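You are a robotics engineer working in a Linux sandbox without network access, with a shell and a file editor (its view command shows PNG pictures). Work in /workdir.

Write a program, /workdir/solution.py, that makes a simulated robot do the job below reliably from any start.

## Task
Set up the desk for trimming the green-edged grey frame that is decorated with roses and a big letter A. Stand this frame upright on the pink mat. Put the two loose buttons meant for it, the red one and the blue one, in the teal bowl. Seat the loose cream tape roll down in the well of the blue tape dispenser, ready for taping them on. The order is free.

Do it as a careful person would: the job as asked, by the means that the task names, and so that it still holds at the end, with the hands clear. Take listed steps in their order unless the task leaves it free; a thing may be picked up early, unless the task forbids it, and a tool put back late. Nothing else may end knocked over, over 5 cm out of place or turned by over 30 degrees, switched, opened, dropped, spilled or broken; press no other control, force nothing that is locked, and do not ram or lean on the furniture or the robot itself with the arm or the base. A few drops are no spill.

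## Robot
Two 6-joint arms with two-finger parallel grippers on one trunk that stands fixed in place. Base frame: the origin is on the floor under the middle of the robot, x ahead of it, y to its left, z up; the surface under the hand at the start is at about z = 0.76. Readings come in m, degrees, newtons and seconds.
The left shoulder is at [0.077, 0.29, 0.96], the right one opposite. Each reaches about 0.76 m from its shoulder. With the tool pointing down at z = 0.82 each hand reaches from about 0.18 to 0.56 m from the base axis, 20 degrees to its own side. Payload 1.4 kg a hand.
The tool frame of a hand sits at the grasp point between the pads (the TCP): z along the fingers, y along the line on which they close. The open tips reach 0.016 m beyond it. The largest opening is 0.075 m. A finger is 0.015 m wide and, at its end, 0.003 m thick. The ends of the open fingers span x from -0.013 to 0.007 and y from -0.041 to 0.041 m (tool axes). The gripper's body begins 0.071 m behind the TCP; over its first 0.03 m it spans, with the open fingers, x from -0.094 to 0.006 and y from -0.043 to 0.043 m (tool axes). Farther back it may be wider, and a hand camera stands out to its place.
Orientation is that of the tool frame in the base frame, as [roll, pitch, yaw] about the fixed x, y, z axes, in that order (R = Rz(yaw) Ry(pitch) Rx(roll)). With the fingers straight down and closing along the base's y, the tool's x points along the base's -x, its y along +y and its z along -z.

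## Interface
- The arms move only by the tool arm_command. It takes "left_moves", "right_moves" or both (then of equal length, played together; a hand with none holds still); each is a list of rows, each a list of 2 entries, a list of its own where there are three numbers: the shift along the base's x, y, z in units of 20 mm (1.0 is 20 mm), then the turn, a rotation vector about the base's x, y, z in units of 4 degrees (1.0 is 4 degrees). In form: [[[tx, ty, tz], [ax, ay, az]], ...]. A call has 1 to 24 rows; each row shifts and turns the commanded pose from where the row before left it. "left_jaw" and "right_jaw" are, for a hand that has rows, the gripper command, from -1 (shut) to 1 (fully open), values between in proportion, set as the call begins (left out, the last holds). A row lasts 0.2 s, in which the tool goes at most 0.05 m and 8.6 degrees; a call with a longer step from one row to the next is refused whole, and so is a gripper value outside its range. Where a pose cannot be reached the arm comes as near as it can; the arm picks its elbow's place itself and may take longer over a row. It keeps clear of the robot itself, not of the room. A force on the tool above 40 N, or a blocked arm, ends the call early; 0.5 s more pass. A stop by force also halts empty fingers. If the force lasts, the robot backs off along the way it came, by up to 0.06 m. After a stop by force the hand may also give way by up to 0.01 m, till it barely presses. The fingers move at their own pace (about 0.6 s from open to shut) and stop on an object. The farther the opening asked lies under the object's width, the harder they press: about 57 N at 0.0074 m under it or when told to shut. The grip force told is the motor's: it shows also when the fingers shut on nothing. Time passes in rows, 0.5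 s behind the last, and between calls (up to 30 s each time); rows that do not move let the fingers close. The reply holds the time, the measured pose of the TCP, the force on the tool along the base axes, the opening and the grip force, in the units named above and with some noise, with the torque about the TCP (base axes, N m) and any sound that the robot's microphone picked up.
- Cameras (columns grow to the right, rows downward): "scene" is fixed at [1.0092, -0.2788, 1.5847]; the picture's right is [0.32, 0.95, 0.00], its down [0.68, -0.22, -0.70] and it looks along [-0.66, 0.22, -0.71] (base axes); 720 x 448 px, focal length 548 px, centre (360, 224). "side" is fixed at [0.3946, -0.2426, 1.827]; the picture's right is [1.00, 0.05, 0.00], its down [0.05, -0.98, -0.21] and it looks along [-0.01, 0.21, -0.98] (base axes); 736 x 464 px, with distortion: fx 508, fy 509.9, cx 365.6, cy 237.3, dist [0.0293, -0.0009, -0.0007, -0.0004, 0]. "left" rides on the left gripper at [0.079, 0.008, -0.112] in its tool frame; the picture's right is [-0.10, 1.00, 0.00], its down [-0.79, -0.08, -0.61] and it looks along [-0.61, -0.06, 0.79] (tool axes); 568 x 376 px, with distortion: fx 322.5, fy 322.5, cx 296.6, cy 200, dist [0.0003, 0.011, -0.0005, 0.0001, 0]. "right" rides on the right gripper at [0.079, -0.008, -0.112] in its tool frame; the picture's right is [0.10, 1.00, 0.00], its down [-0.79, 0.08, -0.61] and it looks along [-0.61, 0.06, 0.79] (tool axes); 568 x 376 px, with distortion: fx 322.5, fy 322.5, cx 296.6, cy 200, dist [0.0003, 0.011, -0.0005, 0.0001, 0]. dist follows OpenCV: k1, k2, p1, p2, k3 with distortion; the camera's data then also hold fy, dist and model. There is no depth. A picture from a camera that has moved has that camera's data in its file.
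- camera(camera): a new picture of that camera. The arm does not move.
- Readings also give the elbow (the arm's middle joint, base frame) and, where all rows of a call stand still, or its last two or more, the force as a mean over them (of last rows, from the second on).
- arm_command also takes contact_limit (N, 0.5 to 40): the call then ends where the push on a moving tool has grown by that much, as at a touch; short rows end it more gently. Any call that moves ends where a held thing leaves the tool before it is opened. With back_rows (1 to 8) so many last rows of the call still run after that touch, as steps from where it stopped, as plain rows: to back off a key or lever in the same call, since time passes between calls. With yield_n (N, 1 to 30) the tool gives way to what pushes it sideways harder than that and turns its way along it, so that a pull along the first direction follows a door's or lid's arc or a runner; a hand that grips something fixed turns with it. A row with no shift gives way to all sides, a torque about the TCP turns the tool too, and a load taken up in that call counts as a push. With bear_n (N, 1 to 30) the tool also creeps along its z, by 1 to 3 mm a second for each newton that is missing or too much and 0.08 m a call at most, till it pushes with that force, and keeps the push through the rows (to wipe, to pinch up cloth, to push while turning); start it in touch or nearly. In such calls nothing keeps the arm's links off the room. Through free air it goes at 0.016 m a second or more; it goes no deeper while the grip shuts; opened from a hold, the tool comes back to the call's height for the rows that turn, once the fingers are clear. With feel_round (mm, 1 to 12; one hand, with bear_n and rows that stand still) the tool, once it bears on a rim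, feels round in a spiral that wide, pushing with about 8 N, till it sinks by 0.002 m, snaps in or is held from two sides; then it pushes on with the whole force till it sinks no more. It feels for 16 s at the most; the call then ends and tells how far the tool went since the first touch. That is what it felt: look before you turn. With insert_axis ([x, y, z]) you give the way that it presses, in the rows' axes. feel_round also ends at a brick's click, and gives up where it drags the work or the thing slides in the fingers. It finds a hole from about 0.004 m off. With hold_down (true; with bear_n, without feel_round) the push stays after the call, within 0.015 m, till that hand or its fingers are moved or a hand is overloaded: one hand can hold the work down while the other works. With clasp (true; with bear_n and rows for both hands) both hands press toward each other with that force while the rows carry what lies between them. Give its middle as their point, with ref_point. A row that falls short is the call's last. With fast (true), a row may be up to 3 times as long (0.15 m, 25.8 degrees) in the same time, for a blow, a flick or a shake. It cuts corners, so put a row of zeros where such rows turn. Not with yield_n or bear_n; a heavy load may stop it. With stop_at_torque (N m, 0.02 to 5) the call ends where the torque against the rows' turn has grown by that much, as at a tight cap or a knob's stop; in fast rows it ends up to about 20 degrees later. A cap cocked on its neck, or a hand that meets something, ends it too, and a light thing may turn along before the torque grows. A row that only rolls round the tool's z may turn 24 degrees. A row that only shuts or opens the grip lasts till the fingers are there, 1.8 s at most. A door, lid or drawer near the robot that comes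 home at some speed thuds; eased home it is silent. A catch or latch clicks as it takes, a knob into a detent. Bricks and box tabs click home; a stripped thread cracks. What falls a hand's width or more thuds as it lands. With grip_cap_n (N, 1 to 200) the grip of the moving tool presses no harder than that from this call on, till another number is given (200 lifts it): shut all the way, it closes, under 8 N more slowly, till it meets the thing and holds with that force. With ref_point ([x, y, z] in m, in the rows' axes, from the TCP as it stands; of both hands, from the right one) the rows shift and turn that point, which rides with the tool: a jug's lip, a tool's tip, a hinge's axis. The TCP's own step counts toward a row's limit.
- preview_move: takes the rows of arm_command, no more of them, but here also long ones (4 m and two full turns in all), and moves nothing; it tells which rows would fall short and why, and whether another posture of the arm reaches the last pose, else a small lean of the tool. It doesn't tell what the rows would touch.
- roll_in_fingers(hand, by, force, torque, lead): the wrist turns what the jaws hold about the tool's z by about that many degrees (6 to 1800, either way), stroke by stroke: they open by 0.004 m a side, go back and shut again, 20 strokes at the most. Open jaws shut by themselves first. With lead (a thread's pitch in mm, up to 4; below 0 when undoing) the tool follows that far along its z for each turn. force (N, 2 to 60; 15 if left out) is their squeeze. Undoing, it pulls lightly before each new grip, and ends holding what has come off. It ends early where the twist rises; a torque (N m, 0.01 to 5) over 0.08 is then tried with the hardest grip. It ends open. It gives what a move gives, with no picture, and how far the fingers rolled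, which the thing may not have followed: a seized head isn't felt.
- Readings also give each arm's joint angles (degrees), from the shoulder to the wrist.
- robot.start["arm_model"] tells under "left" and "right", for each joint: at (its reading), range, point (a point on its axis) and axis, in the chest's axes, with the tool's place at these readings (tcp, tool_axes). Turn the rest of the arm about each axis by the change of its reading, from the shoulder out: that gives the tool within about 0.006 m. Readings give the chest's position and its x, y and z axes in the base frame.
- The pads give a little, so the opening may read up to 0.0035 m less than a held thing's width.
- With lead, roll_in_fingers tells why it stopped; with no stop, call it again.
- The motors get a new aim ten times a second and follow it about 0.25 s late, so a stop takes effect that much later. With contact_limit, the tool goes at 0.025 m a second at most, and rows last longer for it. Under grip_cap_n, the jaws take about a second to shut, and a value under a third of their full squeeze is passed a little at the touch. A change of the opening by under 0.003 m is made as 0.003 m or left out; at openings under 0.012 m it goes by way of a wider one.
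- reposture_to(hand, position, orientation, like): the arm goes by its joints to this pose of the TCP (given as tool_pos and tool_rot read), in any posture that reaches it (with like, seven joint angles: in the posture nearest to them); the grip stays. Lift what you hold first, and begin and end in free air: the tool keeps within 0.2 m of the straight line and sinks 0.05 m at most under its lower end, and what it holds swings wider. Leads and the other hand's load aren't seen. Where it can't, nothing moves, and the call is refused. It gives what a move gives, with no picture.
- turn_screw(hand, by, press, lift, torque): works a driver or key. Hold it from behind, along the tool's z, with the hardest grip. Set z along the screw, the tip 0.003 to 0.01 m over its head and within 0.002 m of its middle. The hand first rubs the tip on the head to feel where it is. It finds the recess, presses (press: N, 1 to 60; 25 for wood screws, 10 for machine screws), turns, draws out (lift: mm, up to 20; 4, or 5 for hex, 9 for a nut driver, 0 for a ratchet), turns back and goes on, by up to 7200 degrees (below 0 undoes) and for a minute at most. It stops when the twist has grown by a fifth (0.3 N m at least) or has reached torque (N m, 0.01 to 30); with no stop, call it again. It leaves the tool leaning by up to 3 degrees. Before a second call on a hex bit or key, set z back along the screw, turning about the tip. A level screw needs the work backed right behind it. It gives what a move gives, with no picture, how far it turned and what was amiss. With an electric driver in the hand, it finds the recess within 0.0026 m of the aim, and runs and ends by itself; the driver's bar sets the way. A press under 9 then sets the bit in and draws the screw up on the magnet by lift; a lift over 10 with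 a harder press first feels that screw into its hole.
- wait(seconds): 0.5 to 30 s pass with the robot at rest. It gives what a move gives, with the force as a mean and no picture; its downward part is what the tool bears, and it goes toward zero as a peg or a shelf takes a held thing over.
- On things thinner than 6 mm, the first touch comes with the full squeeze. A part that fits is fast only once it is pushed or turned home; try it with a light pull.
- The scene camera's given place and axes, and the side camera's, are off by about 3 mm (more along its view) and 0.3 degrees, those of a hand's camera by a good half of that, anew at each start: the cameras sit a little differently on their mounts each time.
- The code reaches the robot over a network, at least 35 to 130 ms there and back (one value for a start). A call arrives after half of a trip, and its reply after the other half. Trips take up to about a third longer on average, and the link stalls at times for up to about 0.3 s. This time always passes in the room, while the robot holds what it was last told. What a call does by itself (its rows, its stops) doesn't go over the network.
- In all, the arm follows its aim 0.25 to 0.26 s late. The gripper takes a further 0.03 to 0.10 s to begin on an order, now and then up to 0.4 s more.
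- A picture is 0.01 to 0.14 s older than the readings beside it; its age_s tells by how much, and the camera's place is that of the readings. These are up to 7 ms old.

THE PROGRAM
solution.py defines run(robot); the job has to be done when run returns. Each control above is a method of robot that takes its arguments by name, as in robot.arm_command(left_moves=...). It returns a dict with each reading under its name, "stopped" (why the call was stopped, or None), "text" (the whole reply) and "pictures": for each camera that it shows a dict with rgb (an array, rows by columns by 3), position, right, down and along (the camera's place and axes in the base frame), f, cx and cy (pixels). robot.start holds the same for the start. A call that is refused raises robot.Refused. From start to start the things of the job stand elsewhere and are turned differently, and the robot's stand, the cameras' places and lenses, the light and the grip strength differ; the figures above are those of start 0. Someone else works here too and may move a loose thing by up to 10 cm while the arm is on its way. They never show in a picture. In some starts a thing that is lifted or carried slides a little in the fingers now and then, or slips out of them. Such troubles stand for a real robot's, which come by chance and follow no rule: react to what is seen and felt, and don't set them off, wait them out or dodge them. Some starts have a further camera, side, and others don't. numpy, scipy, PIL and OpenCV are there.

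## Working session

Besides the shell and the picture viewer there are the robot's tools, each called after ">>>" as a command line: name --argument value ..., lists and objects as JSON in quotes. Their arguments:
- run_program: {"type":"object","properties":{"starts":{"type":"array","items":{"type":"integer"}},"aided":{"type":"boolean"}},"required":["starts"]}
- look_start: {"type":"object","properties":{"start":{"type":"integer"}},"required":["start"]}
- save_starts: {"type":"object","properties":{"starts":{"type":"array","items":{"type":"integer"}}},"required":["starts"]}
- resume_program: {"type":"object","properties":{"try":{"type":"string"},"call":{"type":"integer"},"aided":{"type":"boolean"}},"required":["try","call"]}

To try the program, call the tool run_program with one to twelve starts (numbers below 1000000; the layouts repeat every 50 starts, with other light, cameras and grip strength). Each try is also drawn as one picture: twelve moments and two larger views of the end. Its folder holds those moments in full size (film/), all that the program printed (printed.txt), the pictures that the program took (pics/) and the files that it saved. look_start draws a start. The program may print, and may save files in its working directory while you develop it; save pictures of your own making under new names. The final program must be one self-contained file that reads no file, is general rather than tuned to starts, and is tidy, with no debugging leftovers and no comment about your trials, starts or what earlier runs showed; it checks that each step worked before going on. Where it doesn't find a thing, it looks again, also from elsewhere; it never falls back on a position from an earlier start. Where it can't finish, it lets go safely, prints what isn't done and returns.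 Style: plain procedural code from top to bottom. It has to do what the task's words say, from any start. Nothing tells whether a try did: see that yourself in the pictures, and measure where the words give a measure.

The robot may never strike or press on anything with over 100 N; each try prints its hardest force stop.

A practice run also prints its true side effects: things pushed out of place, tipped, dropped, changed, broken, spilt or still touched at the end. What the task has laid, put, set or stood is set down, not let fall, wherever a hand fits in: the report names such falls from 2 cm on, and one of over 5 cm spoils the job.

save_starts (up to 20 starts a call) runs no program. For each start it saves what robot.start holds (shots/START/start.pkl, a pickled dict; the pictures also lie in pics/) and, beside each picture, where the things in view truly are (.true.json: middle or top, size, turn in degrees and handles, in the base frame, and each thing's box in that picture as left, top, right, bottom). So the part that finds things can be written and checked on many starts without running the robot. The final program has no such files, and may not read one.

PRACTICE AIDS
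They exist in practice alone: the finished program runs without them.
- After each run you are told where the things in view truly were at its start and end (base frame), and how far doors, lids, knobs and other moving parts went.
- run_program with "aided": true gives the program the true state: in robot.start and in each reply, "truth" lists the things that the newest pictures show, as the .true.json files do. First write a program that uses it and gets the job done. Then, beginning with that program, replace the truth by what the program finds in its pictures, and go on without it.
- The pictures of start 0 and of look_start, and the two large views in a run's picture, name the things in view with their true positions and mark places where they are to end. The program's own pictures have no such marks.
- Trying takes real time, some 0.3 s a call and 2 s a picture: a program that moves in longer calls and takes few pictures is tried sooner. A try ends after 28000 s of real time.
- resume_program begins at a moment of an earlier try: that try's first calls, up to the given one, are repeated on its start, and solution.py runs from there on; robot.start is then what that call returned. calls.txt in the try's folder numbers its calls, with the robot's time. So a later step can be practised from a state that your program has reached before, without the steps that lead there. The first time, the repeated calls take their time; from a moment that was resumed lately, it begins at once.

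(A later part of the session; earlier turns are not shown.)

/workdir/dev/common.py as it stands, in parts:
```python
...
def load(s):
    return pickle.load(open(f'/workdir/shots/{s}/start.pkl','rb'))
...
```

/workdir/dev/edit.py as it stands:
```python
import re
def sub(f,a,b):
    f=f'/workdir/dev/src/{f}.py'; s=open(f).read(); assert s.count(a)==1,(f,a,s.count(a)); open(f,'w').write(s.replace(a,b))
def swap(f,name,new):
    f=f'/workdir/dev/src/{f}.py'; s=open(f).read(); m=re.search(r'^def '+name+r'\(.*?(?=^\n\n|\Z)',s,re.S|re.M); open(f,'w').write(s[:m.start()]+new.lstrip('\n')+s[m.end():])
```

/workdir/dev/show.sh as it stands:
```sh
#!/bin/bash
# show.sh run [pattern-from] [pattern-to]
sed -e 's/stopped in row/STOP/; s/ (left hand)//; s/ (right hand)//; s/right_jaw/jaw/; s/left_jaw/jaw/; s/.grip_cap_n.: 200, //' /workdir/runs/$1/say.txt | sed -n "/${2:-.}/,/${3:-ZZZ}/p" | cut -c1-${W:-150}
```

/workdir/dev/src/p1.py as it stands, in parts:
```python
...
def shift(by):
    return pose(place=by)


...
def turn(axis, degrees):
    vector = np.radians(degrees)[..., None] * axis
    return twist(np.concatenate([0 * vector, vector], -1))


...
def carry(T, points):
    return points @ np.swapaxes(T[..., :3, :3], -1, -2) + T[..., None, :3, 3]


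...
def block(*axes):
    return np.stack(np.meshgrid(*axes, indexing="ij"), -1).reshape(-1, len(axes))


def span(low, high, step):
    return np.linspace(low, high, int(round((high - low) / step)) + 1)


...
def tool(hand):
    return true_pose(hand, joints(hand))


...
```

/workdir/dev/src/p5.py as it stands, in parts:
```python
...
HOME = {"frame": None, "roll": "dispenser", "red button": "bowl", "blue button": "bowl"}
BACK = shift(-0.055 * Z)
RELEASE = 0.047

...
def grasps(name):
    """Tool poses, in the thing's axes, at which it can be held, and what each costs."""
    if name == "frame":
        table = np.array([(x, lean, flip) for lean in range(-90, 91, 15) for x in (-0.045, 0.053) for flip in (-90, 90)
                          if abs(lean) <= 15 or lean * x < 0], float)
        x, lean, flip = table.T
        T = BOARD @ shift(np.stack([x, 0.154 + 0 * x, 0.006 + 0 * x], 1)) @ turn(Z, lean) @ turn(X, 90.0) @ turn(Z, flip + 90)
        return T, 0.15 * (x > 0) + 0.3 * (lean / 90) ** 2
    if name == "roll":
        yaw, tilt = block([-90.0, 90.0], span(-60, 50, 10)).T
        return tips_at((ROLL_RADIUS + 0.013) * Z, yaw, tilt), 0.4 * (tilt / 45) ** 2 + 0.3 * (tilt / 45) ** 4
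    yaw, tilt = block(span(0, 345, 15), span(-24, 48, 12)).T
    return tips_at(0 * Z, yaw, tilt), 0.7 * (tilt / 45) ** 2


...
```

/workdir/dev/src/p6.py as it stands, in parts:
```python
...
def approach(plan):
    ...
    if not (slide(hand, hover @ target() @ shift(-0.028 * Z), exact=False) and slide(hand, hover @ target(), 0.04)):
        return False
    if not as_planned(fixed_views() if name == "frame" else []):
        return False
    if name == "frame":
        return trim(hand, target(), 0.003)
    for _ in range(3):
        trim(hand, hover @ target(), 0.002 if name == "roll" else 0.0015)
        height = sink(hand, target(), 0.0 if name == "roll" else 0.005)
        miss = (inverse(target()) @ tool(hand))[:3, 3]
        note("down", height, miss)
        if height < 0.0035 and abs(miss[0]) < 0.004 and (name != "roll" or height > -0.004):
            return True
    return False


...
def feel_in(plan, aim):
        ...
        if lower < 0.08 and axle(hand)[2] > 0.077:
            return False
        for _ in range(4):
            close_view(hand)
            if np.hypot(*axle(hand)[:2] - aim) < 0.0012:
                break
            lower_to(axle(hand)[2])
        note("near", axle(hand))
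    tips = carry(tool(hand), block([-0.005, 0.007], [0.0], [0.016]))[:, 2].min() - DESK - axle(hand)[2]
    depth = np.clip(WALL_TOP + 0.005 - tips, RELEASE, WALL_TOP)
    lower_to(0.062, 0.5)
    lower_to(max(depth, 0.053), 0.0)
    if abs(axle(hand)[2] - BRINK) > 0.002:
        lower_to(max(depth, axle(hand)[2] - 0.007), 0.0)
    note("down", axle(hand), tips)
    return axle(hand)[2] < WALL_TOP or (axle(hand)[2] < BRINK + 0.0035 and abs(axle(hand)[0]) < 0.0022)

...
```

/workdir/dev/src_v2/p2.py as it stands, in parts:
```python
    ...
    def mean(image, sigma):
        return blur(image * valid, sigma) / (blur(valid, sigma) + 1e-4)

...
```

```bash
cd /workdir/dev; python3 t47.py 017_start0 86 112 2>&1 | tail -24 | cut -c1-175; ./show.sh 017_start0 'PLAN frame' 'regauge' | head -22
```

```text
87 7 da [  0.6  10.3   1.8 -11.2   1.5   0.3] dq [ -0.1   9.6   2.0 -11.1   0.6   0.0] a-q [  0.0   0.6   0.2  -0.3   0.2  -0.3] p [296.6 170.5 902.7] tr-p [161.4 -280.5 -107.
88 7 da [ -0.5   9.5   0.6 -10.2  -1.2  -0.4] dq [ -0.4  10.1   0.4 -10.2  -0.9  -0.5] a-q [ -0.1  -0.0   0.4  -0.3  -0.1  -0.2] p [311.4 157.6 881.5] tr-p [146.6 -267.6 -86.5
91 1 da [  0.0   0.0   0.0   0.0   0.0   0.0] dq [  0.0   0.0   0.0   0.0   0.0   0.0] a-q [ -0.1  -0.0   0.4  -0.3  -0.1  -0.2] p [311.4 157.6 881.4] tr-p [146.6 -267.6 -86.4
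93 5 da [  0.0   0.0  -0.0   1.5   0.9   0.0] dq [  0.1   0.0   0.5   0.6   0.5   0.0] a-q [ -0.2  -0.0  -0.1   0.5   0.3  -0.2] p [308.4 161.5 877.0] tr-p [149.6 -271.5 -82.0
94 2 da [  0.0   0.0   0.0   0.0   0.0   0.0] dq [  0.0   0.0  -0.1  -0.5   0.3  -0.4] a-q [ -0.2  -0.0  -0.0   1.0  -0.0   0.2] p [310.7 160.9 879.3] tr-p [147.3 -270.9 -84.3
95 7 da [ -0.1  -6.0  -5.7  10.1  -0.3  -0.1] dq [ -0.1  -5.3  -4.5  11.9  -0.8   0.8] a-q [ -0.2  -0.7  -1.3  -0.8   0.5  -0.7] p [302.4 164.9 900.6] tr-p [155.6 -274.9 -105.
96 19 da [ -3.4  87.3 -110.6  24.7  -1.7  -2.4] dq [ -3.5  86.1 -109.6  24.4  -2.1  -2.2] a-q [ -0.1   0.5  -2.2  -0.5   0.8  -0.9] p [602.3 -40.4 893.7] tr-p [-144.3 -69.6 -9
97 5 da [  0.0   0.0   0.0   0.0   0.0   0.0] dq [  0.0   0.0   0.0   0.0   0.0   0.0] a-q [ -0.1   0.5  -2.2  -0.5   0.8  -0.9] p [602.3 -40.4 893.8] tr-p [-144.3 -69.6 -98.8
101 8 da [  0.4  -3.2   5.0  -8.1   3.1  -0.2] dq [  0.3  -1.1   3.8  -7.2   2.8  -0.3] a-q [ -0.0  -1.5  -1.0  -1.4   1.2  -0.8] p [613.5 -42.5 898.5] tr-p [-155.5 -67.5 -103
102 5 da [ -0.3  -0.5   3.3  -2.8  -0.2  -0.0] dq [ -0.2  -0.2   2.3  -2.3   0.0   0.0] a-q [ -0.1  -1.9  -0.0  -1.9   0.9  -0.9] p [614.7 -40.4 891.2] tr-p [-156.7 -69.6 -96.
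103 5 da [  0.5  -0.1   2.4  -2.2   0.3   0.5] dq [  0.3  -0.4   2.1  -2.1   0.3   0.0] a-q [  0.0  -1.6   0.3  -2.0   0.9  -0.4] p [612.7 -41.9 886.5] tr-p [-154.7 -68.1 -91.
104 4 da [ -0.4  -0.1   1.3  -1.2  -0.3  -0.3] dq [ -0.2  -0.6   1.2  -1.0   0.0   0.0] a-q [ -0.2  -1.1   0.3  -2.2   0.6  -0.7] p [613.3 -39.9 886.6] tr-p [-155.3 -70.1 -91.
105 2 da [  0.0   0.0   0.0   0.0   0.0   0.0] dq [  0.0   0.1   0.0  -0.9   0.2  -0.3] a-q [ -0.2  -1.2   0.3  -1.3   0.4  -0.4] p [616.2 -40.7 889.2] tr-p [-158.2 -69.3 -94.
106 10 da [  0.9 -12.7  12.6  -1.6   1.4   0.2] dq [  0.5 -13.0  12.7  -2.9   1.3   0.0] a-q [  0.2  -0.9   0.3   0.0   0.5  -0.2] p [592.8 -25.6 946.5] tr-p [-134.8 -84.4 -15
107 1 da [  0.0   0.0   0.0   0.0   0.0   0.0] dq [  0.0   0.0   0.0   0.0   0.0   0.0] a-q [  0.2  -0.9   0.3   0.0   0.5  -0.2] p [592.7 -25.6 946.5] tr-p [-134.7 -84.4 -151
111 24 da [-81.1 -49.6   5.0  63.4  -0.8  77.5] dq [-81.0 -50.2   5.7  62.9  -0.1  76.8] a-q [  0.1  -0.3  -0.4   0.5  -0.1   0.5] p [246.7 500.7 1144.4] tr-p [211.3 -610.7 -3
112 4 da [ -6.1  -5.2   8.6  -4.9  -5.8  -2.7] dq [ -5.8  -5.2   8.0  -4.2  -5.5  -1.8] a-q [ -0.2  -0.4   0.2  -0.2  -0.5  -0.5] p [229.8 501.0 1132.5] tr-p [228.2 -611.0 -33
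[-50.1 -10.0  80.6  79.8  90.0  -0.3]
PLAN frame left final 6.7 place [ 0.66  -0.004  0.762] skew [0. 0. 0.] q [ 39. -23. 158.   3.  92. -72.] [ 36.  58.  51.  29.  91. -74.]
  #81 t=132.8 l n=1 {'jaw': 0.5466666666666669} [0.4117, -0.1116, 0.8768] F [2.9, -4.2, -0.2] gap 0.058 0.0  
  #82 t=137.9 l n=22  [0.2804, 0.1807, 0.9269] F [0.6, -2.7, 1.3] gap 0.058 0.0  
  #85 t=139.1 l n=1  [0.2804, 0.1807, 0.9269] F [-0.2, -2.2, 1.5] gap 0.058 0.1  
  pic#86 l  q=0.78 a=993 chi=4 [ 1.9  2.6  1.8  0.1  0.2 -0.2]
refit frame [364.4 197.6 829. ] yaw 79 err [ 5.4 -5.4  0. ] 0.2 [1.66 1.66] False
  #87 t=141.7 l n=7  [0.2966, 0.1705, 0.9027] F [1.4, 0.2, 2.1] gap 0.058 0.1  
  #88 t=143.7 l n=7  [0.3114, 0.1576, 0.8815] F [0.2, -0.9, 2.7] gap 0.058 0.0  
  #91 t=145.0 l n=1  [0.3114, 0.1576, 0.8814] F [-0.4, -0.1, 2.0] gap 0.058 0.1  
  pic#92 l  q=0.78 a=827 chi=2 [ 0.7  1.1  2.   0.1  0.2 -0.1]
refit frame [361.3 199.2 829. ] yaw 79 err [ 2.3 -3.8 -0. ] 0.1 [1.64 1.64] False
  #93 t=147.1 l n=5  [0.3084, 0.1615, 0.877] F [0.9, -1.6, 0.0] gap 0.058 0.1  
  #94 t=148.9 l n=2 {'jaw': -1.0} [0.3107, 0.1609, 0.8793] F [0.8, -1.4, 0.4] gap 0.0118 56.3  
took frame left
  #95 t=150.9 l n=7  [0.3024, 0.1649, 0.9006] F [-0.2, 1.1, -4.8] gap 0.0118 57.4  
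  #96 t=155.3 l n=19  [0.6023, -0.0404, 0.8937] F [-7.4, 6.0, -2.3] gap 0.0118 56.8  
  #97 t=156.9 l n=5  [0.6023, -0.0404, 0.8938] F [-8.5, 4.9, -3.5] gap 0.0118 57.0  
  pic#98 l  q=0.27 a=255 chi=2 [-0.6 -0.1 -1.   0.2  0.3 -0.2]
refit dispenser [ 452.1 -114.1  788. ] yaw -0 err [ 2.1 -4.1  0. ] -0.1 [0.97 0.71] False
regauge frame [644.9  -3.  836.1] yaw 79 err [ 2.9 -4.  -0.9] -0.5 [1.41 1.42] [ -1.    0.6  -0.3  29.5 -11.2   9.6]
```

```bash
cd /workdir/dev; cat > t52.py <<'EOF'
# per call: pose reached vs pose before + rows (from the log alone)
from lib import *
from scipy.spatial.transform import Rotation as Ro
for run in sys.argv[1:]:
    start,log=pickle.load(open(f'/workdir/runs/{run}/log.pkl','rb')); prev=start
    for i,(n,kw,rep) in enumerate(log):
        if n=='arm_command':
            h='left' if 'left_moves' in kw else 'right'; rows=np.array(kw[h+'_moves'])
            p=np.array(prev[h+'_tool_pos'])+rows[:,0].sum(0)*0.02; R=Ro.from_euler('xyz',prev[h+'_tool_rot'],degrees=True)
            for r in rows: R=Ro.from_rotvec(r[1]*4,degrees=True)*R
            dp=(np.array(rep[h+'_tool_pos'])-p)*1e3; dr=(Ro.from_euler('xyz',rep[h+'_tool_rot'],degrees=True)*R.inv()).as_rotvec(degrees=True)
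            if np.linalg.norm(dp)>14 or np.linalg.norm(dr)>4: print(run,i+1,h,len(rows),'dp',dp.round(0),'dr',dr.round(1),'max step %.0f mm %.1f deg'%(np.linalg.norm(rows[:,0],axis=1).max()*20,np.linalg.norm(rows[:,1],axis=1).max()*4),'dt %.1f'%(rep['time']-prev['time']),np.round(prev[h+'_joint angles']),np.round(rep[h+'_joint angles']))
        if h+'_tool_pos' in rep: prev=rep
EOF
python3 t52.py 017_start0 017_start1 017_start5 017_start6 011_start0 011_start1 011_start3
```

```text
017_start0 35 left 9 dp [ -6.   2. -17.] dr [0.9 2.  0.1] max step 11 mm 0.9 deg dt 2.4 [ 25.  49.   0.  74.  47.  87. -20.] [ 25.  46.   0.  68.  56.  87. -20.]
017_start0 36 left 16 dp [ 3. -2. 16.] dr [-0.  -1.1 -0.1] max step 25 mm 4.3 deg dt 4.7 [ 25.  46.   0.  68.  56.  87. -20.] [ 53.  54.   0.  54.  45. 121.  42.]
017_start0 95 left 7 dp [-11.   7. -17.] dr [1.6 3.4 0.3] max step 10 mm 0.9 deg dt 2.0 [ 40. -21.   0. 158.   2.  94. -72.] [ 40. -26.   0. 154.  14.  93. -72.]
017_start0 101 left 8 dp [  0.   1. -19.] dr [ 1.1  1.5 -0.2] max step 9 mm 1.5 deg dt 3.4 [ 36.  60.   0.  44.  38.  91. -74.] [ 36.  59.   0.  48.  31.  94. -74.]
017_start0 130 right 9 dp [ -4.  -4. -21.] dr [-1.5  0.9  0.1] max step 11 mm 0.9 deg dt 2.4 [60. 56.  0. 68. 54. 90. 74.] [60. 52.  0. 64. 62. 90. 74.]
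017_start1 36 right 9 dp [ -4.  -4. -20.] dr [-1.7  1.6 -0. ] max step 11 mm 1.0 deg dt 2.5 [ 44.  44.   0.  88.  16.  73. -31.] [ 44.  40.   0.  83.  26.  73. -31.]
017_start1 61 right 10 dp [ -4.  -4. -15.] dr [-0.2  1.9  0.3] max step 10 mm 0.7 deg dt 2.8 [ 34.  40.   0.  83.  40. 103.  28.] [ 35.  34.   0.  82.  48. 103.  29.]
017_start1 79 right 7 dp [ -5.  -7. -32.] dr [-3.2  2.5 -0.3] max step 12 mm 0.7 deg dt 2.1 [47. 53.  0. 60. 34. 64. 49.] [46. 53.  0. 57. 41. 65. 49.]
017_start1 80 right 13 dp [-1.  5. 13.] dr [-0.8 -1.6  0.2] max step 24 mm 4.1 deg dt 3.3 [46. 53.  0. 57. 41. 65. 49.] [28. 58.  0. 48. 38. 77. 67.]
017_start1 86 right 7 dp [-1.  0. 16.] dr [ 0.7 -1.1 -0.2] max step 7 mm 0.5 deg dt 2.1 [28. 55.  0. 55. 31. 76. 68.] [28. 56.  0. 55. 29. 76. 68.]
017_start1 110 right 9 dp [ -3.  -6. -38.] dr [-1.6  1.  -0. ] max step 12 mm 0.9 deg dt 2.5 [51. 66.  0. 50. 64. 90. 91.] [51. 65.  0. 45. 69. 90. 91.]
017_start1 141 right 8 dp [ -3.  -5. -22.] dr [-0.8  0.7 -0.1] max step 12 mm 1.0 deg dt 2.3 [ 47.  28.   0. 121.  31.  91. -63.] [ 47.  23.   0. 118.  39.  91. -63.]
017_start5 39 right 14 dp [ 0.  5. 16.] dr [ 0.1 -1.1  0.1] max step 18 mm 4.4 deg dt 4.5 [ 31.  47.   0.  72.  28.  85. -13.] [17. 52.  0. 54. 57. 96. 11.]
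017_start5 78 right 11 dp [ -4.  -2. -15.] dr [-1.2  1.2 -0.1] max step 9 mm 0.9 deg dt 3.2 [35. 56.  0. 68. 59. 90. 15.] [35. 52.  0. 61. 69. 90. 15.]
017_start5 113 right 9 dp [ -3.  -3. -21.] dr [-1.   1.3 -0.1] max step 12 mm 0.9 deg dt 2.4 [38. 64.  0. 51. 54. 92.  3.] [38. 62.  0. 44. 63. 92.  3.]
017_start5 114 right 16 dp [ 4.  2. 15.] dr [ 0.4 -1.3  0.1] max step 26 mm 2.2 deg dt 4.1 [38. 62.  0. 44. 63. 92.  3.] [  5.  38.   0.  86.  61.  92. -30.]
017_start5 143 right 9 dp [ -6.  -3. -21.] dr [-0.9  1.4  0.3] max step 11 mm 1.0 deg dt 2.5 [ 31.  50.   0.  80.  51.  90. -49.] [ 30.  46.   0.  78.  58.  90. -50.]
017_start5 175 left 6 dp [ -7.   0. -16.] dr [-0.3  3.   0.3] max step 11 mm 0.3 deg dt 1.7 [-12.  -0.   0. 149. -24.  69.  37.] [-12.  -6.   0. 146. -13.  70.  37.]
017_start5 182 left 7 dp [ -1.  -3. -21.] dr [ 0.9  1.3 -0.7] max step 8 mm 0.8 deg dt 2.0 [28. 67.  0. 37. 19. 93. 54.] [28. 67.  0. 37. 18. 93. 54.]
017_start5 184 left 7 dp [ 1. -2. 26.] dr [-1.  -2.1 -0. ] max step 8 mm 0.5 deg dt 2.0 [28. 66.  0. 42. 15. 93. 54.] [28. 66.  0. 42. 14. 93. 54.]
017_start6 36 right 9 dp [ -3.  -3. -21.] dr [-1.5  1.5 -0.1] max step 12 mm 0.8 deg dt 2.4 [ 43.  54.   0.  67.  22.  76. -24.] [ 43.  51.   0.  61.  31.  76. -24.]
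017_start6 37 right 19 dp [-1.  4. 17.] dr [-0.3 -1.5  0.6] max step 13 mm 4.5 deg dt 5.9 [ 43.  51.   0.  61.  31.  76. -24.] [ 37.  50.   0.  53.  56. 104.  32.]
017_start6 111 left 10 dp [-14.  -3. -15.] dr [-0.1  3.4 -0.2] max step 10 mm 0.9 deg dt 2.6 [  3.  35.   0. 107.  30.  66. -70.] [  0.  28.   0. 106.  40.  66. -73.]
017_start6 182 left 9 dp [ -5.   3. -20.] dr [0.4 1.2 0.1] max step 11 mm 1.0 deg dt 2.4 [ 15.  48.   0.  85.  50.  90. -46.] [ 14.  44.   0.  82.  56.  90. -46.]
017_start6 183 left 23 dp [ 6.  0. 13.] dr [ 0.6 -0.6  0.2] max step 25 mm 4.3 deg dt 5.5 [ 14.  44.   0.  82.  56.  90. -46.] [ 56.  64.   0.  42.  46. 102.  52.]
017_start6 191 left 5 dp [ -3.   4. -19.] dr [1.5 1.  0.2] max step 5 mm 0.9 deg dt 1.6 [ 57.  66.   0.  45.  42. 103.  54.] [ 56.  66.   0.  49.  39. 103.  54.]
017_start6 214 right 9 dp [ -4.  -3. -17.] dr [-0.9  1.1 -0.2] max step 11 mm 0.9 deg dt 2.4 [ 33.  40.   0.  97.  30.  83. -44.] [ 32.  35.   0.  94.  38.  83. -45.]
011_start0 34 left 9 dp [ -6.   2. -15.] dr [0.7 1.8 0.1] max step 11 mm 0.9 deg dt 2.4 [ 25.  48.   0.  75.  46.  86. -20.] [ 25.  45.   0.  70.  56.  86. -20.]
011_start0 52 left 7 dp [ 3. -1. 16.] dr [-1.5 -1.5  0. ] max step 7 mm 0.4 deg dt 2.0 [ 53.  53.   0.  59.  40. 120.  42.] [ 53.  53.   0.  62.  37. 120.  42.]
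011_start0 61 left 10 dp [-11.  13. -42.] dr [ 4.   4.5 -0.6] max step 10 mm 0.6 deg dt 2.6 [ 53.  54.   0.  65.  32. 120.  42.] [ 56.  48.   0.  71.  39. 121.  45.]
011_start0 67 left 23 dp [10. -6. 30.] dr [ 1.1 -4.1  0.9] max step 40 mm 3.4 deg dt 5.2 [ 59.  44.   0.  71.  48. 120.  49.] [-50.  -9.   0.  79.  80.  90.   0.]
011_start0 118 left 7 dp [ -9.   3. -14.] dr [1.4 2.9 0.1] max step 9 mm 0.8 deg dt 2.0 [ 25. -25.   0. 160.   7.  99.  97.] [ 25. -30.   0. 155.  19.  99.  97.]
011_start0 187 right 9 dp [ -3.  -5. -20.] dr [-1.6  0.8 -0.2] max step 11 mm 0.9 deg dt 2.4 [62. 64.  0. 53. 62. 90. 32.] [62. 61.  0. 48. 70. 90. 32.]
011_start0 258 right 8 dp [ -8.  -2. -12.] dr [-0.6  1.2 -0.1] max step 12 mm 1.0 deg dt 2.2 [ 24.  24.   0. 128.  28.  91.  38.] [ 23.  16.   0. 124.  38.  91.  37.]
011_start1 66 left 5 dp [ -1.   3. -15.] dr [-0.   0.9 -0.4] max step 6 mm 0.7 deg dt 1.7 [ 46.  51.   0.  65.  42. 112.  44.] [ 47.  51.   0.  64.  44. 113.  44.]
011_start1 71 left 7 dp [ 2. -3. 16.] dr [-1.5 -1.3 -0.1] max step 6 mm 0.4 deg dt 2.0 [ 47.  50.   0.  64.  44. 113.  45.] [ 47.  50.   0.  66.  42. 113.  45.]
011_start1 95 right 7 dp [ -8. -10. -34.] dr [-4.1  3.5 -0. ] max step 11 mm 0.8 deg dt 2.1 [49. 44.  0. 77. 19. 75. 50.] [49. 43.  0. 74. 27. 74. 50.]
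011_start1 102 right 6 dp [  1.  -0. -16.] dr [-0.5  1.3  0. ] max step 9 mm 0.9 deg dt 1.9 [24. 45.  0. 73. 22. 80. 58.] [24. 45.  0. 72. 22. 79. 58.]
011_start1 103 right 7 dp [ 4.  1. 21.] dr [ 0.9 -2.   0. ] max step 6 mm 0.4 deg dt 2.1 [24. 45.  0. 72. 22. 79. 58.] [24. 45.  0. 73. 20. 79. 58.]
011_start1 129 right 13 dp [  1.  -1. -40.] dr [-1.3  0.6 -0.2] max step 10 mm 0.7 deg dt 3.3 [57. 64.  0. 52. 51. 93.  6.] [57. 57.  0. 53. 57. 93.  7.]
011_start1 145 right 13 dp [ -4. -10. -44.] dr [-2.4  1.7  0.3] max step 10 mm 0.7 deg dt 3.3 [56. 63.  0. 53. 50. 96. 21.] [57. 56.  0. 55. 56. 96. 21.]
011_start1 153 right 9 dp [ 5.  4. 14.] dr [ 1.5 -0.9  0.2] max step 7 mm 0.5 deg dt 2.8 [51. 64.  0. 46. 69. 91. 92.] [51. 66.  0. 48. 65. 90. 91.]
011_start1 161 right 13 dp [ -6.  -9. -40.] dr [-2.5  1.  -0.1] max step 10 mm 0.8 deg dt 3.3 [51. 65.  0. 51. 62. 88. 91.] [50. 61.  0. 46. 71. 88. 91.]
011_start1 179 right 13 dp [ -8. -11. -38.] dr [-2.5  2.5  0.1] max step 9 mm 0.7 deg dt 3.3 [56. 63.  0. 54. 48. 93.  7.] [57. 55.  0. 57. 53. 93.  7.]
011_start1 187 right 9 dp [ 3.  3. 14.] dr [ 1.3 -1.  -0.1] max step 8 mm 0.5 deg dt 2.4 [51. 64.  0. 44. 70. 91. 92.] [51. 66.  0. 49. 64. 90. 92.]
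011_start1 195 right 5 dp [ -4.  -3. -18.] dr [-1.4  1.  -0.2] max step 6 mm 0.4 deg dt 1.7 [51. 66.  0. 48. 64. 90. 92.] [51. 66.  0. 49. 64. 90. 92.]
011_start1 198 right 7 dp [ 2.  3. 23.] dr [ 1.4 -1.1  0. ] max step 6 mm 0.5 deg dt 2.1 [51. 66.  0. 50. 64. 90. 92.] [51. 66.  0. 49. 64. 90. 92.]
011_start1 201 right 9 dp [ -5.  -5. -42.] dr [-1.9  1.4  0.1] max step 12 mm 0.9 deg dt 2.5 [51. 66.  0. 50. 63. 90. 92.] [51. 66.  0. 43. 70. 90. 91.]
011_start1 235 right 13 dp [-10.  -5. -34.] dr [-1.1  1.6  0.3] max step 9 mm 0.8 deg dt 3.2 [ 41.  22.   0. 127.  27.  79. -84.] [ 38.  14.   0. 123.  40.  79. -86.]
011_start1 261 right 13 dp [ -4.  -7. -35.] dr [-1.4  1.1 -0.3] max step 9 mm 0.9 deg dt 3.3 [ 29.  29.   0. 116.  36. 102.  98.] [ 30.  23.   0. 111.  48. 102. 100.]
011_start1 276 right 12 dp [ -8.  -2. -32.] dr [-0.6  1.6 -0.2] max step 10 mm 0.9 deg dt 3.1 [ 23.  34.   0. 110.  34.  90.  48.] [ 23.  27.   0. 106.  45.  90.  48.]
011_start1 292 right 9 dp [ -7.   0. -33.] dr [-0.6  0.8  0.2] max step 10 mm 0.7 deg dt 2.5 [ 22.  29.   0. 119.  31.  90.  92.] [ 22.  26.   0. 117.  36.  90.  92.]
011_start3 35 left 9 dp [ -5.   1. -14.] dr [0.4 1.4 0.2] max step 11 mm 0.9 deg dt 2.3 [ 23.  41.   0.  86.  54.  73. -96.] [ 23.  37.   0.  80.  63.  72. -96.]
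011_start3 59 left 5 dp [ -2.   1. -16.] dr [0.3 0.9 0.1] max step 7 mm 0.2 deg dt 1.5 [ 40.  50.   0.  66.  39. 111.  36.] [ 40.  50.   0.  64.  41. 110.  36.]
011_start3 66 left 10 dp [ -2.   2. -14.] dr [ 1.   1.4 -0.4] max step 10 mm 0.6 deg dt 2.6 [ 41.  49.   0.  69.  36. 112.  37.] [ 43.  41.   0.  72.  42. 113.  39.]
011_start3 90 left 7 dp [  1.   3. -19.] dr [ 0.6  1.9 -0.5] max step 9 mm 1.7 deg dt 3.0 [ 32.  61.   0.  41.  41.  99. -81.] [ 32.  58.   0.  49.  34. 102. -82.]
011_start3 91 left 7 dp [ 1. -1. 24.] dr [-0.6 -2.   0.2] max step 7 mm 0.5 deg dt 2.0 [ 32.  58.   0.  49.  34. 102. -82.] [ 33.  58.   0.  50.  32. 103. -82.]
011_start3 117 right 9 dp [ -3.  -4. -23.] dr [-1.4  1.2  0.2] max step 11 mm 1.0 deg dt 2.3 [ 54.  56.   0.  68.  55.  89. -36.] [ 54.  53.   0.  64.  62.  89. -37.]
011_start3 150 left 9 dp [ -5.   4. -24.] dr [0.9 1.5 0.1] max step 12 mm 0.9 deg dt 2.4 [ 22.  62.   0.  56.  51.  85. -39.] [ 21.  59.   0.  52.  58.  85. -39.]
011_start3 161 left 11 dp [ -6.  -3. -20.] dr [ 0.4  1.6 -0.5] max step 9 mm 0.4 deg dt 2.8 [ 34.  39.   0.  99.  29.  88. -26.] [ 34.  31.   0.  99.  37.  87. -26.]
011_start3 175 right 9 dp [ 3.  2. 14.] dr [ 0.8 -1.2  0.2] max step 7 mm 0.4 deg dt 2.4 [ 49.  63.   0.  46.  69. 101.  77.] [ 48.  64.   0.  49.  63. 101.  77.]
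011_start3 181 right 9 dp [ -2.  -3. -21.] dr [-1.5  1.  -0.1] max step 12 mm 0.8 deg dt 2.4 [ 48.  64.   0.  51.  61. 101.  77.] [ 48.  62.   0.  43.  71. 102.  77.]
```

```bash
cd /workdir/dev; cat > e2.py <<'EOF'
from edit import *
swap('p5','tips_at','''
def tips_at(height, yaw, tilt):
    """Tool poses, tilted about the closing line, with the low part of the finger ends at a height over the origin."""
    T = turn(Z, yaw) @ DOWN @ turn(Y, tilt) @ shift(0.004 * np.tanh(tilt / 36)[:, None] * X - TIPS.mean(0))
    return shift((height - carry(T, TIPS)[..., 2].min(-1))[:, None] * Z) @ T
''')
sub('p5','tips_at((ROLL_RADIUS + 0.013) * Z, yaw, tilt)','tips_at(ROLL_RADIUS + 0.01, yaw, tilt)')
sub('p5','span(-24, 48, 12)).T\n    return tips_at(0 * Z, yaw, tilt)','span(-48, 36, 12)).T\n    return tips_at(0.0, yaw, tilt)')
sub('p5','BACK = shift(-0.055 * Z)\n','TIPS = block([-0.004, 0.007], [0.0], [0.016])\nBACK = shift(-0.055 * Z)\n')
sub('p6','carry(tool(hand), block([-0.005, 0.007], [0.0], [0.016]))','carry(tool(hand), TIPS)')
sub('p6','''0.0 if name == "roll" else 0.005)''','''0.0 if name == "roll" else 0.007)''')
sub('p6','''        if height < 0.0035 and abs(miss[0]) < 0.004 and (name != "roll" or height > -0.004):''','''        if abs(miss[0]) < 0.004 and (abs(height) < 0.004 if name == "roll" else height < 0.0055):''')
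EOF
python3 e2.py; cat t23.py | head -40; timeout 550 python3 t23.py 2>&1 | tail -50 | cut -c1-200
```

```text
from lib import *; import common as C
load_parts(globals(),['p1','p2','p3','p4','p5','p6'])
import types
from ev import truths
for s in map(int,sys.argv[1:]):
    d=C.load(s); begin(types.SimpleNamespace(start=d)); state['reply']=dict(d)
    for h in SIDE: state['reply'][h+'_joint angles']=np.insert(PARK,2,0)
    V=pickle.load(open(f'/workdir/tmp/views{s}.pkl','rb')); things.update(truths(C.truth(s))); map_desk(list(V.values())); out=f'{s:2d}'; t=time.time()
    A,o=C.deskframe(s); lever=cKDTree(np.linspace([0.045,-0.35,0.17],[0.19,-0.35,0.08],20)@A.T+o)
    for n in ('roll','frame','red button','blue button'):
        p=plan_move(n,*goals(n)); tag=''
        if p is None:
            p=plan_move(n,*stopovers(n))
            if p: things[n]=p['place']; tag=p['hand'][0]+'>'; p=plan_move(n,*goals(n))
        if p is None: out+=f' | {n[:4]} NONE {tag}'; continue
        tl=[np.degrees(np.arccos(-(T@p['hold'])[2,2])) for T in (things[n],p['place'])]
        out+=f" | {tag}{p['hand'][0]} {p['score']:.1f} t{tl[0]:.0f},{tl[1]:.0f}"
        if n=='frame': out+=f" e{room(state['mat'],carry(p['place'],FEET)).min()*1e3:.0f} k{np.degrees(untwist(p['skew'])[5]):.0f}"
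        if 'blue' in n: c,r=arm_balls(p['hand'],joints_for(p['hand'],stations(n,p['place']@p['hold'])),0.035); out+=f" lever {(lever.query(c)[0]-r).min()*1e3-8:.0f}"
        things[n]=p['place']
    print(out,f'{time.time()-t:.0f}s')
```

```bash
cd /workdir/dev; (timeout 550 python3 t23.py $(seq 0 19) > ../tmp/a.txt 2>&1 & timeout 550 python3 t23.py $(seq 20 39) > ../tmp/b.txt 2>&1; wait); cat ../tmp/a.txt ../tmp/b.txt | cut -c1-160
```

```text
/workdir/dev/t23.py:16: RuntimeWarning: invalid value encountered in arccos
  tl=[np.degrees(np.arccos(-(T@p['hold'])[2,2])) for T in (things[n],p['place'])]
 0 | l 7.0 t40,40 | l 6.3 t39,39 e11 k0 | r 7.1 t12,12 | r 6.7 t0,0 lever 102 1s
 1 | r 7.2 t20,20 | l 5.0 t48,48 e12 k0 | r 7.0 t12,12 | r 6.7 t0,nan lever 55 1s
 2 | l 7.8 t20,20 | l 6.1 t41,41 e11 k0 | r 6.9 t24,24 | r 6.7 t0,0 lever 106 2s
 3 | l 7.6 t30,30 | l 6.3 t39,39 e14 k0 | l 6.4 t12,44 | r 6.9 t0,0 lever 127 1s
 4 | r 7.8 t20,20 | l 6.6 t41,41 e16 k0 | r 6.6 t24,24 | r 6.6 t0,0 lever 70 1s
 5 | r 7.7 t20,20 | l 4.9 t57,57 e11 k0 | r 7.1 t12,12 | r 6.7 t0,0 lever 162 1s
 6 | l 7.6 t30,30 | l 6.7 t41,41 e14 k0 | l 6.7 t24,40 | r 6.5 t24,13 lever 115 1s
 7 | r 7.7 t10,10 | r 5.2 t57,57 e9 k0 | r 6.9 t0,nan | r 6.6 t12,14 lever 48 1s
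 8 | r 7.3 t40,40 | l 3.0 t67,67 e8 k0 | r 6.9 t12,28 | r 6.5 t0,16 lever 203 1s
 9 | r 7.5 t20,20 | r 4.3 t67,67 e8 k0 | r 5.8 t24,24 | r 6.7 t0,0 lever 63 1s
10 | r 7.8 t20,20 | r 5.6 t67,67 e8 k0 | r 6.7 t12,4 | r 6.6 t0,0 lever 52 1s
11 | r 4.8 t40,40 | l 5.8 t41,41 e8 k0 | r 6.7 t24,40 | r 6.1 t36,36 lever 134 1s
12 | r 7.4 t20,20 | r 4.4 t41,41 e8 k0 | r 5.5 t24,24 | r 6.6 t12,14 lever 72 1s
13 | l 7.8 t20,20 | l 5.5 t41,41 e14 k0 | r 6.9 t0,0 | r 6.6 t12,17 lever 90 1s
14 | r 7.9 t10,10 | l 5.3 t48,48 e9 k0 | r 6.7 t12,12 | r 6.7 t0,0 lever 118 1s
15 | r 8.0 t10,10 | l 4.9 t39,39 e11 k0 | r 7.1 t0,0 | r 6.7 t0,nan lever 139 2s
16 | r 6.7 t30,30 | r 6.3 t41,41 e11 k0 | r 6.7 t0,0 | r 6.3 t0,16 lever 36 1s
17 | r 7.6 t30,30 | l 5.1 t48,48 e11 k0 | r 6.1 t24,40 | r 6.5 t0,16 lever 183 1s
18 | r 7.8 t20,20 | l 7.0 t41,41 e16 k0 | r 7.1 t12,12 | r 6.7 t0,0 lever 129 2s
19 | l 7.7 t20,20 | r 5.9 t48,48 e12 k0 | r 6.6 t36,36 | r 6.7 t0,0 lever 108 1s
/workdir/dev/t23.py:16: RuntimeWarning: invalid value encountered in arccos
  tl=[np.degrees(np.arccos(-(T@p['hold'])[2,2])) for T in (things[n],p['place'])]
20 | r 7.9 t10,10 | l 4.5 t41,41 e11 k0 | r 7.1 t12,12 | r 6.7 t0,0 lever 119 1s
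21 | l 7.6 t30,30 | l 5.4 t57,57 e8 k0 | r 7.1 t12,12 | r 6.7 t0,0 lever 112 1s
22 | r 7.9 t10,10 | r 6.5 t48,48 e16 k0 | r 7.1 t12,12 | r 6.7 t0,0 lever 137 1s
23 | r 6.0 t50,50 | l 6.3 t39,39 e11 k0 | r 5.7 t12,44 | r 5.1 t48,48 lever 185 1s
24 | r 7.7 t20,20 | l 5.3 t48,48 e12 k0 | r 7.1 t12,12 | r 6.6 t12,12 lever 206 1s
25 | r 7.0 t10,10 | r 6.7 t41,41 e11 k0 | r 7.0 t12,4 | r 6.7 t0,nan lever 129 2s
26 | r 8.0 t10,10 | l 6.4 t41,41 e14 k0 | r 6.7 t24,24 | r 6.5 t12,11 lever 58 1s
27 | l 7.8 t20,20 | l 6.2 t41,41 e9 k0 | r 7.1 t12,12 | r 6.7 t0,0 lever 129 2s
28 | r 8.0 t10,10 | l 4.9 t48,48 e8 k0 | r 6.9 t24,24 | r 6.7 t0,0 lever 70 1s
29 | l 7.5 t30,30 | l 6.1 t48,48 e9 k0 | r 7.1 t12,12 | r 6.7 t0,nan lever 58 2s
30 | r 7.8 t20,20 | r 4.1 t67,67 e11 k-24 | r 7.1 t12,12 | r 6.7 t0,0 lever 126 1s
31 | l 7.3 t40,40 | l 6.8 t39,39 e14 k0 | r 7.1 t12,12 | r 6.7 t0,0 lever 155 1s
32 | r 8.0 t10,10 | r 6.0 t48,48 e16 k0 | r 6.9 t0,nan | r 6.5 t12,14 lever 80 1s
33 | r 6.7 t20,20 | r 6.1 t48,48 e9 k0 | r 7.1 t12,12 | r 6.7 t0,0 lever 88 1s
34 | r 7.7 t20,20 | l 6.1 t39,39 e12 k0 | r 7.1 t12,12 | r 6.7 t0,0 lever 100 1s
35 | r 8.0 t10,10 | l 6.8 t41,41 e11 k0 | r 7.1 t12,12 | r 6.7 t0,0 lever 70 1s
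36 | l 8.0 t10,10 | l 5.8 t48,48 e12 k0 | r 6.9 t24,24 | r 6.7 t0,0 lever 144 1s
37 | r 7.2 t20,20 | r 6.6 t57,57 e12 k0 | r 6.9 t0,0 | r 6.4 t12,12 lever 34 1s
38 | r 6.0 t40,40 | r 5.3 t67,67 e11 k0 | r 7.1 t12,12 | r 6.6 t12,12 lever 120 1s
39 | r 7.8 t20,20 | l 5.2 t67,67 e12 k0 | r 6.9 t0,0 | r 6.5 t0,16 lever 61 1s
```

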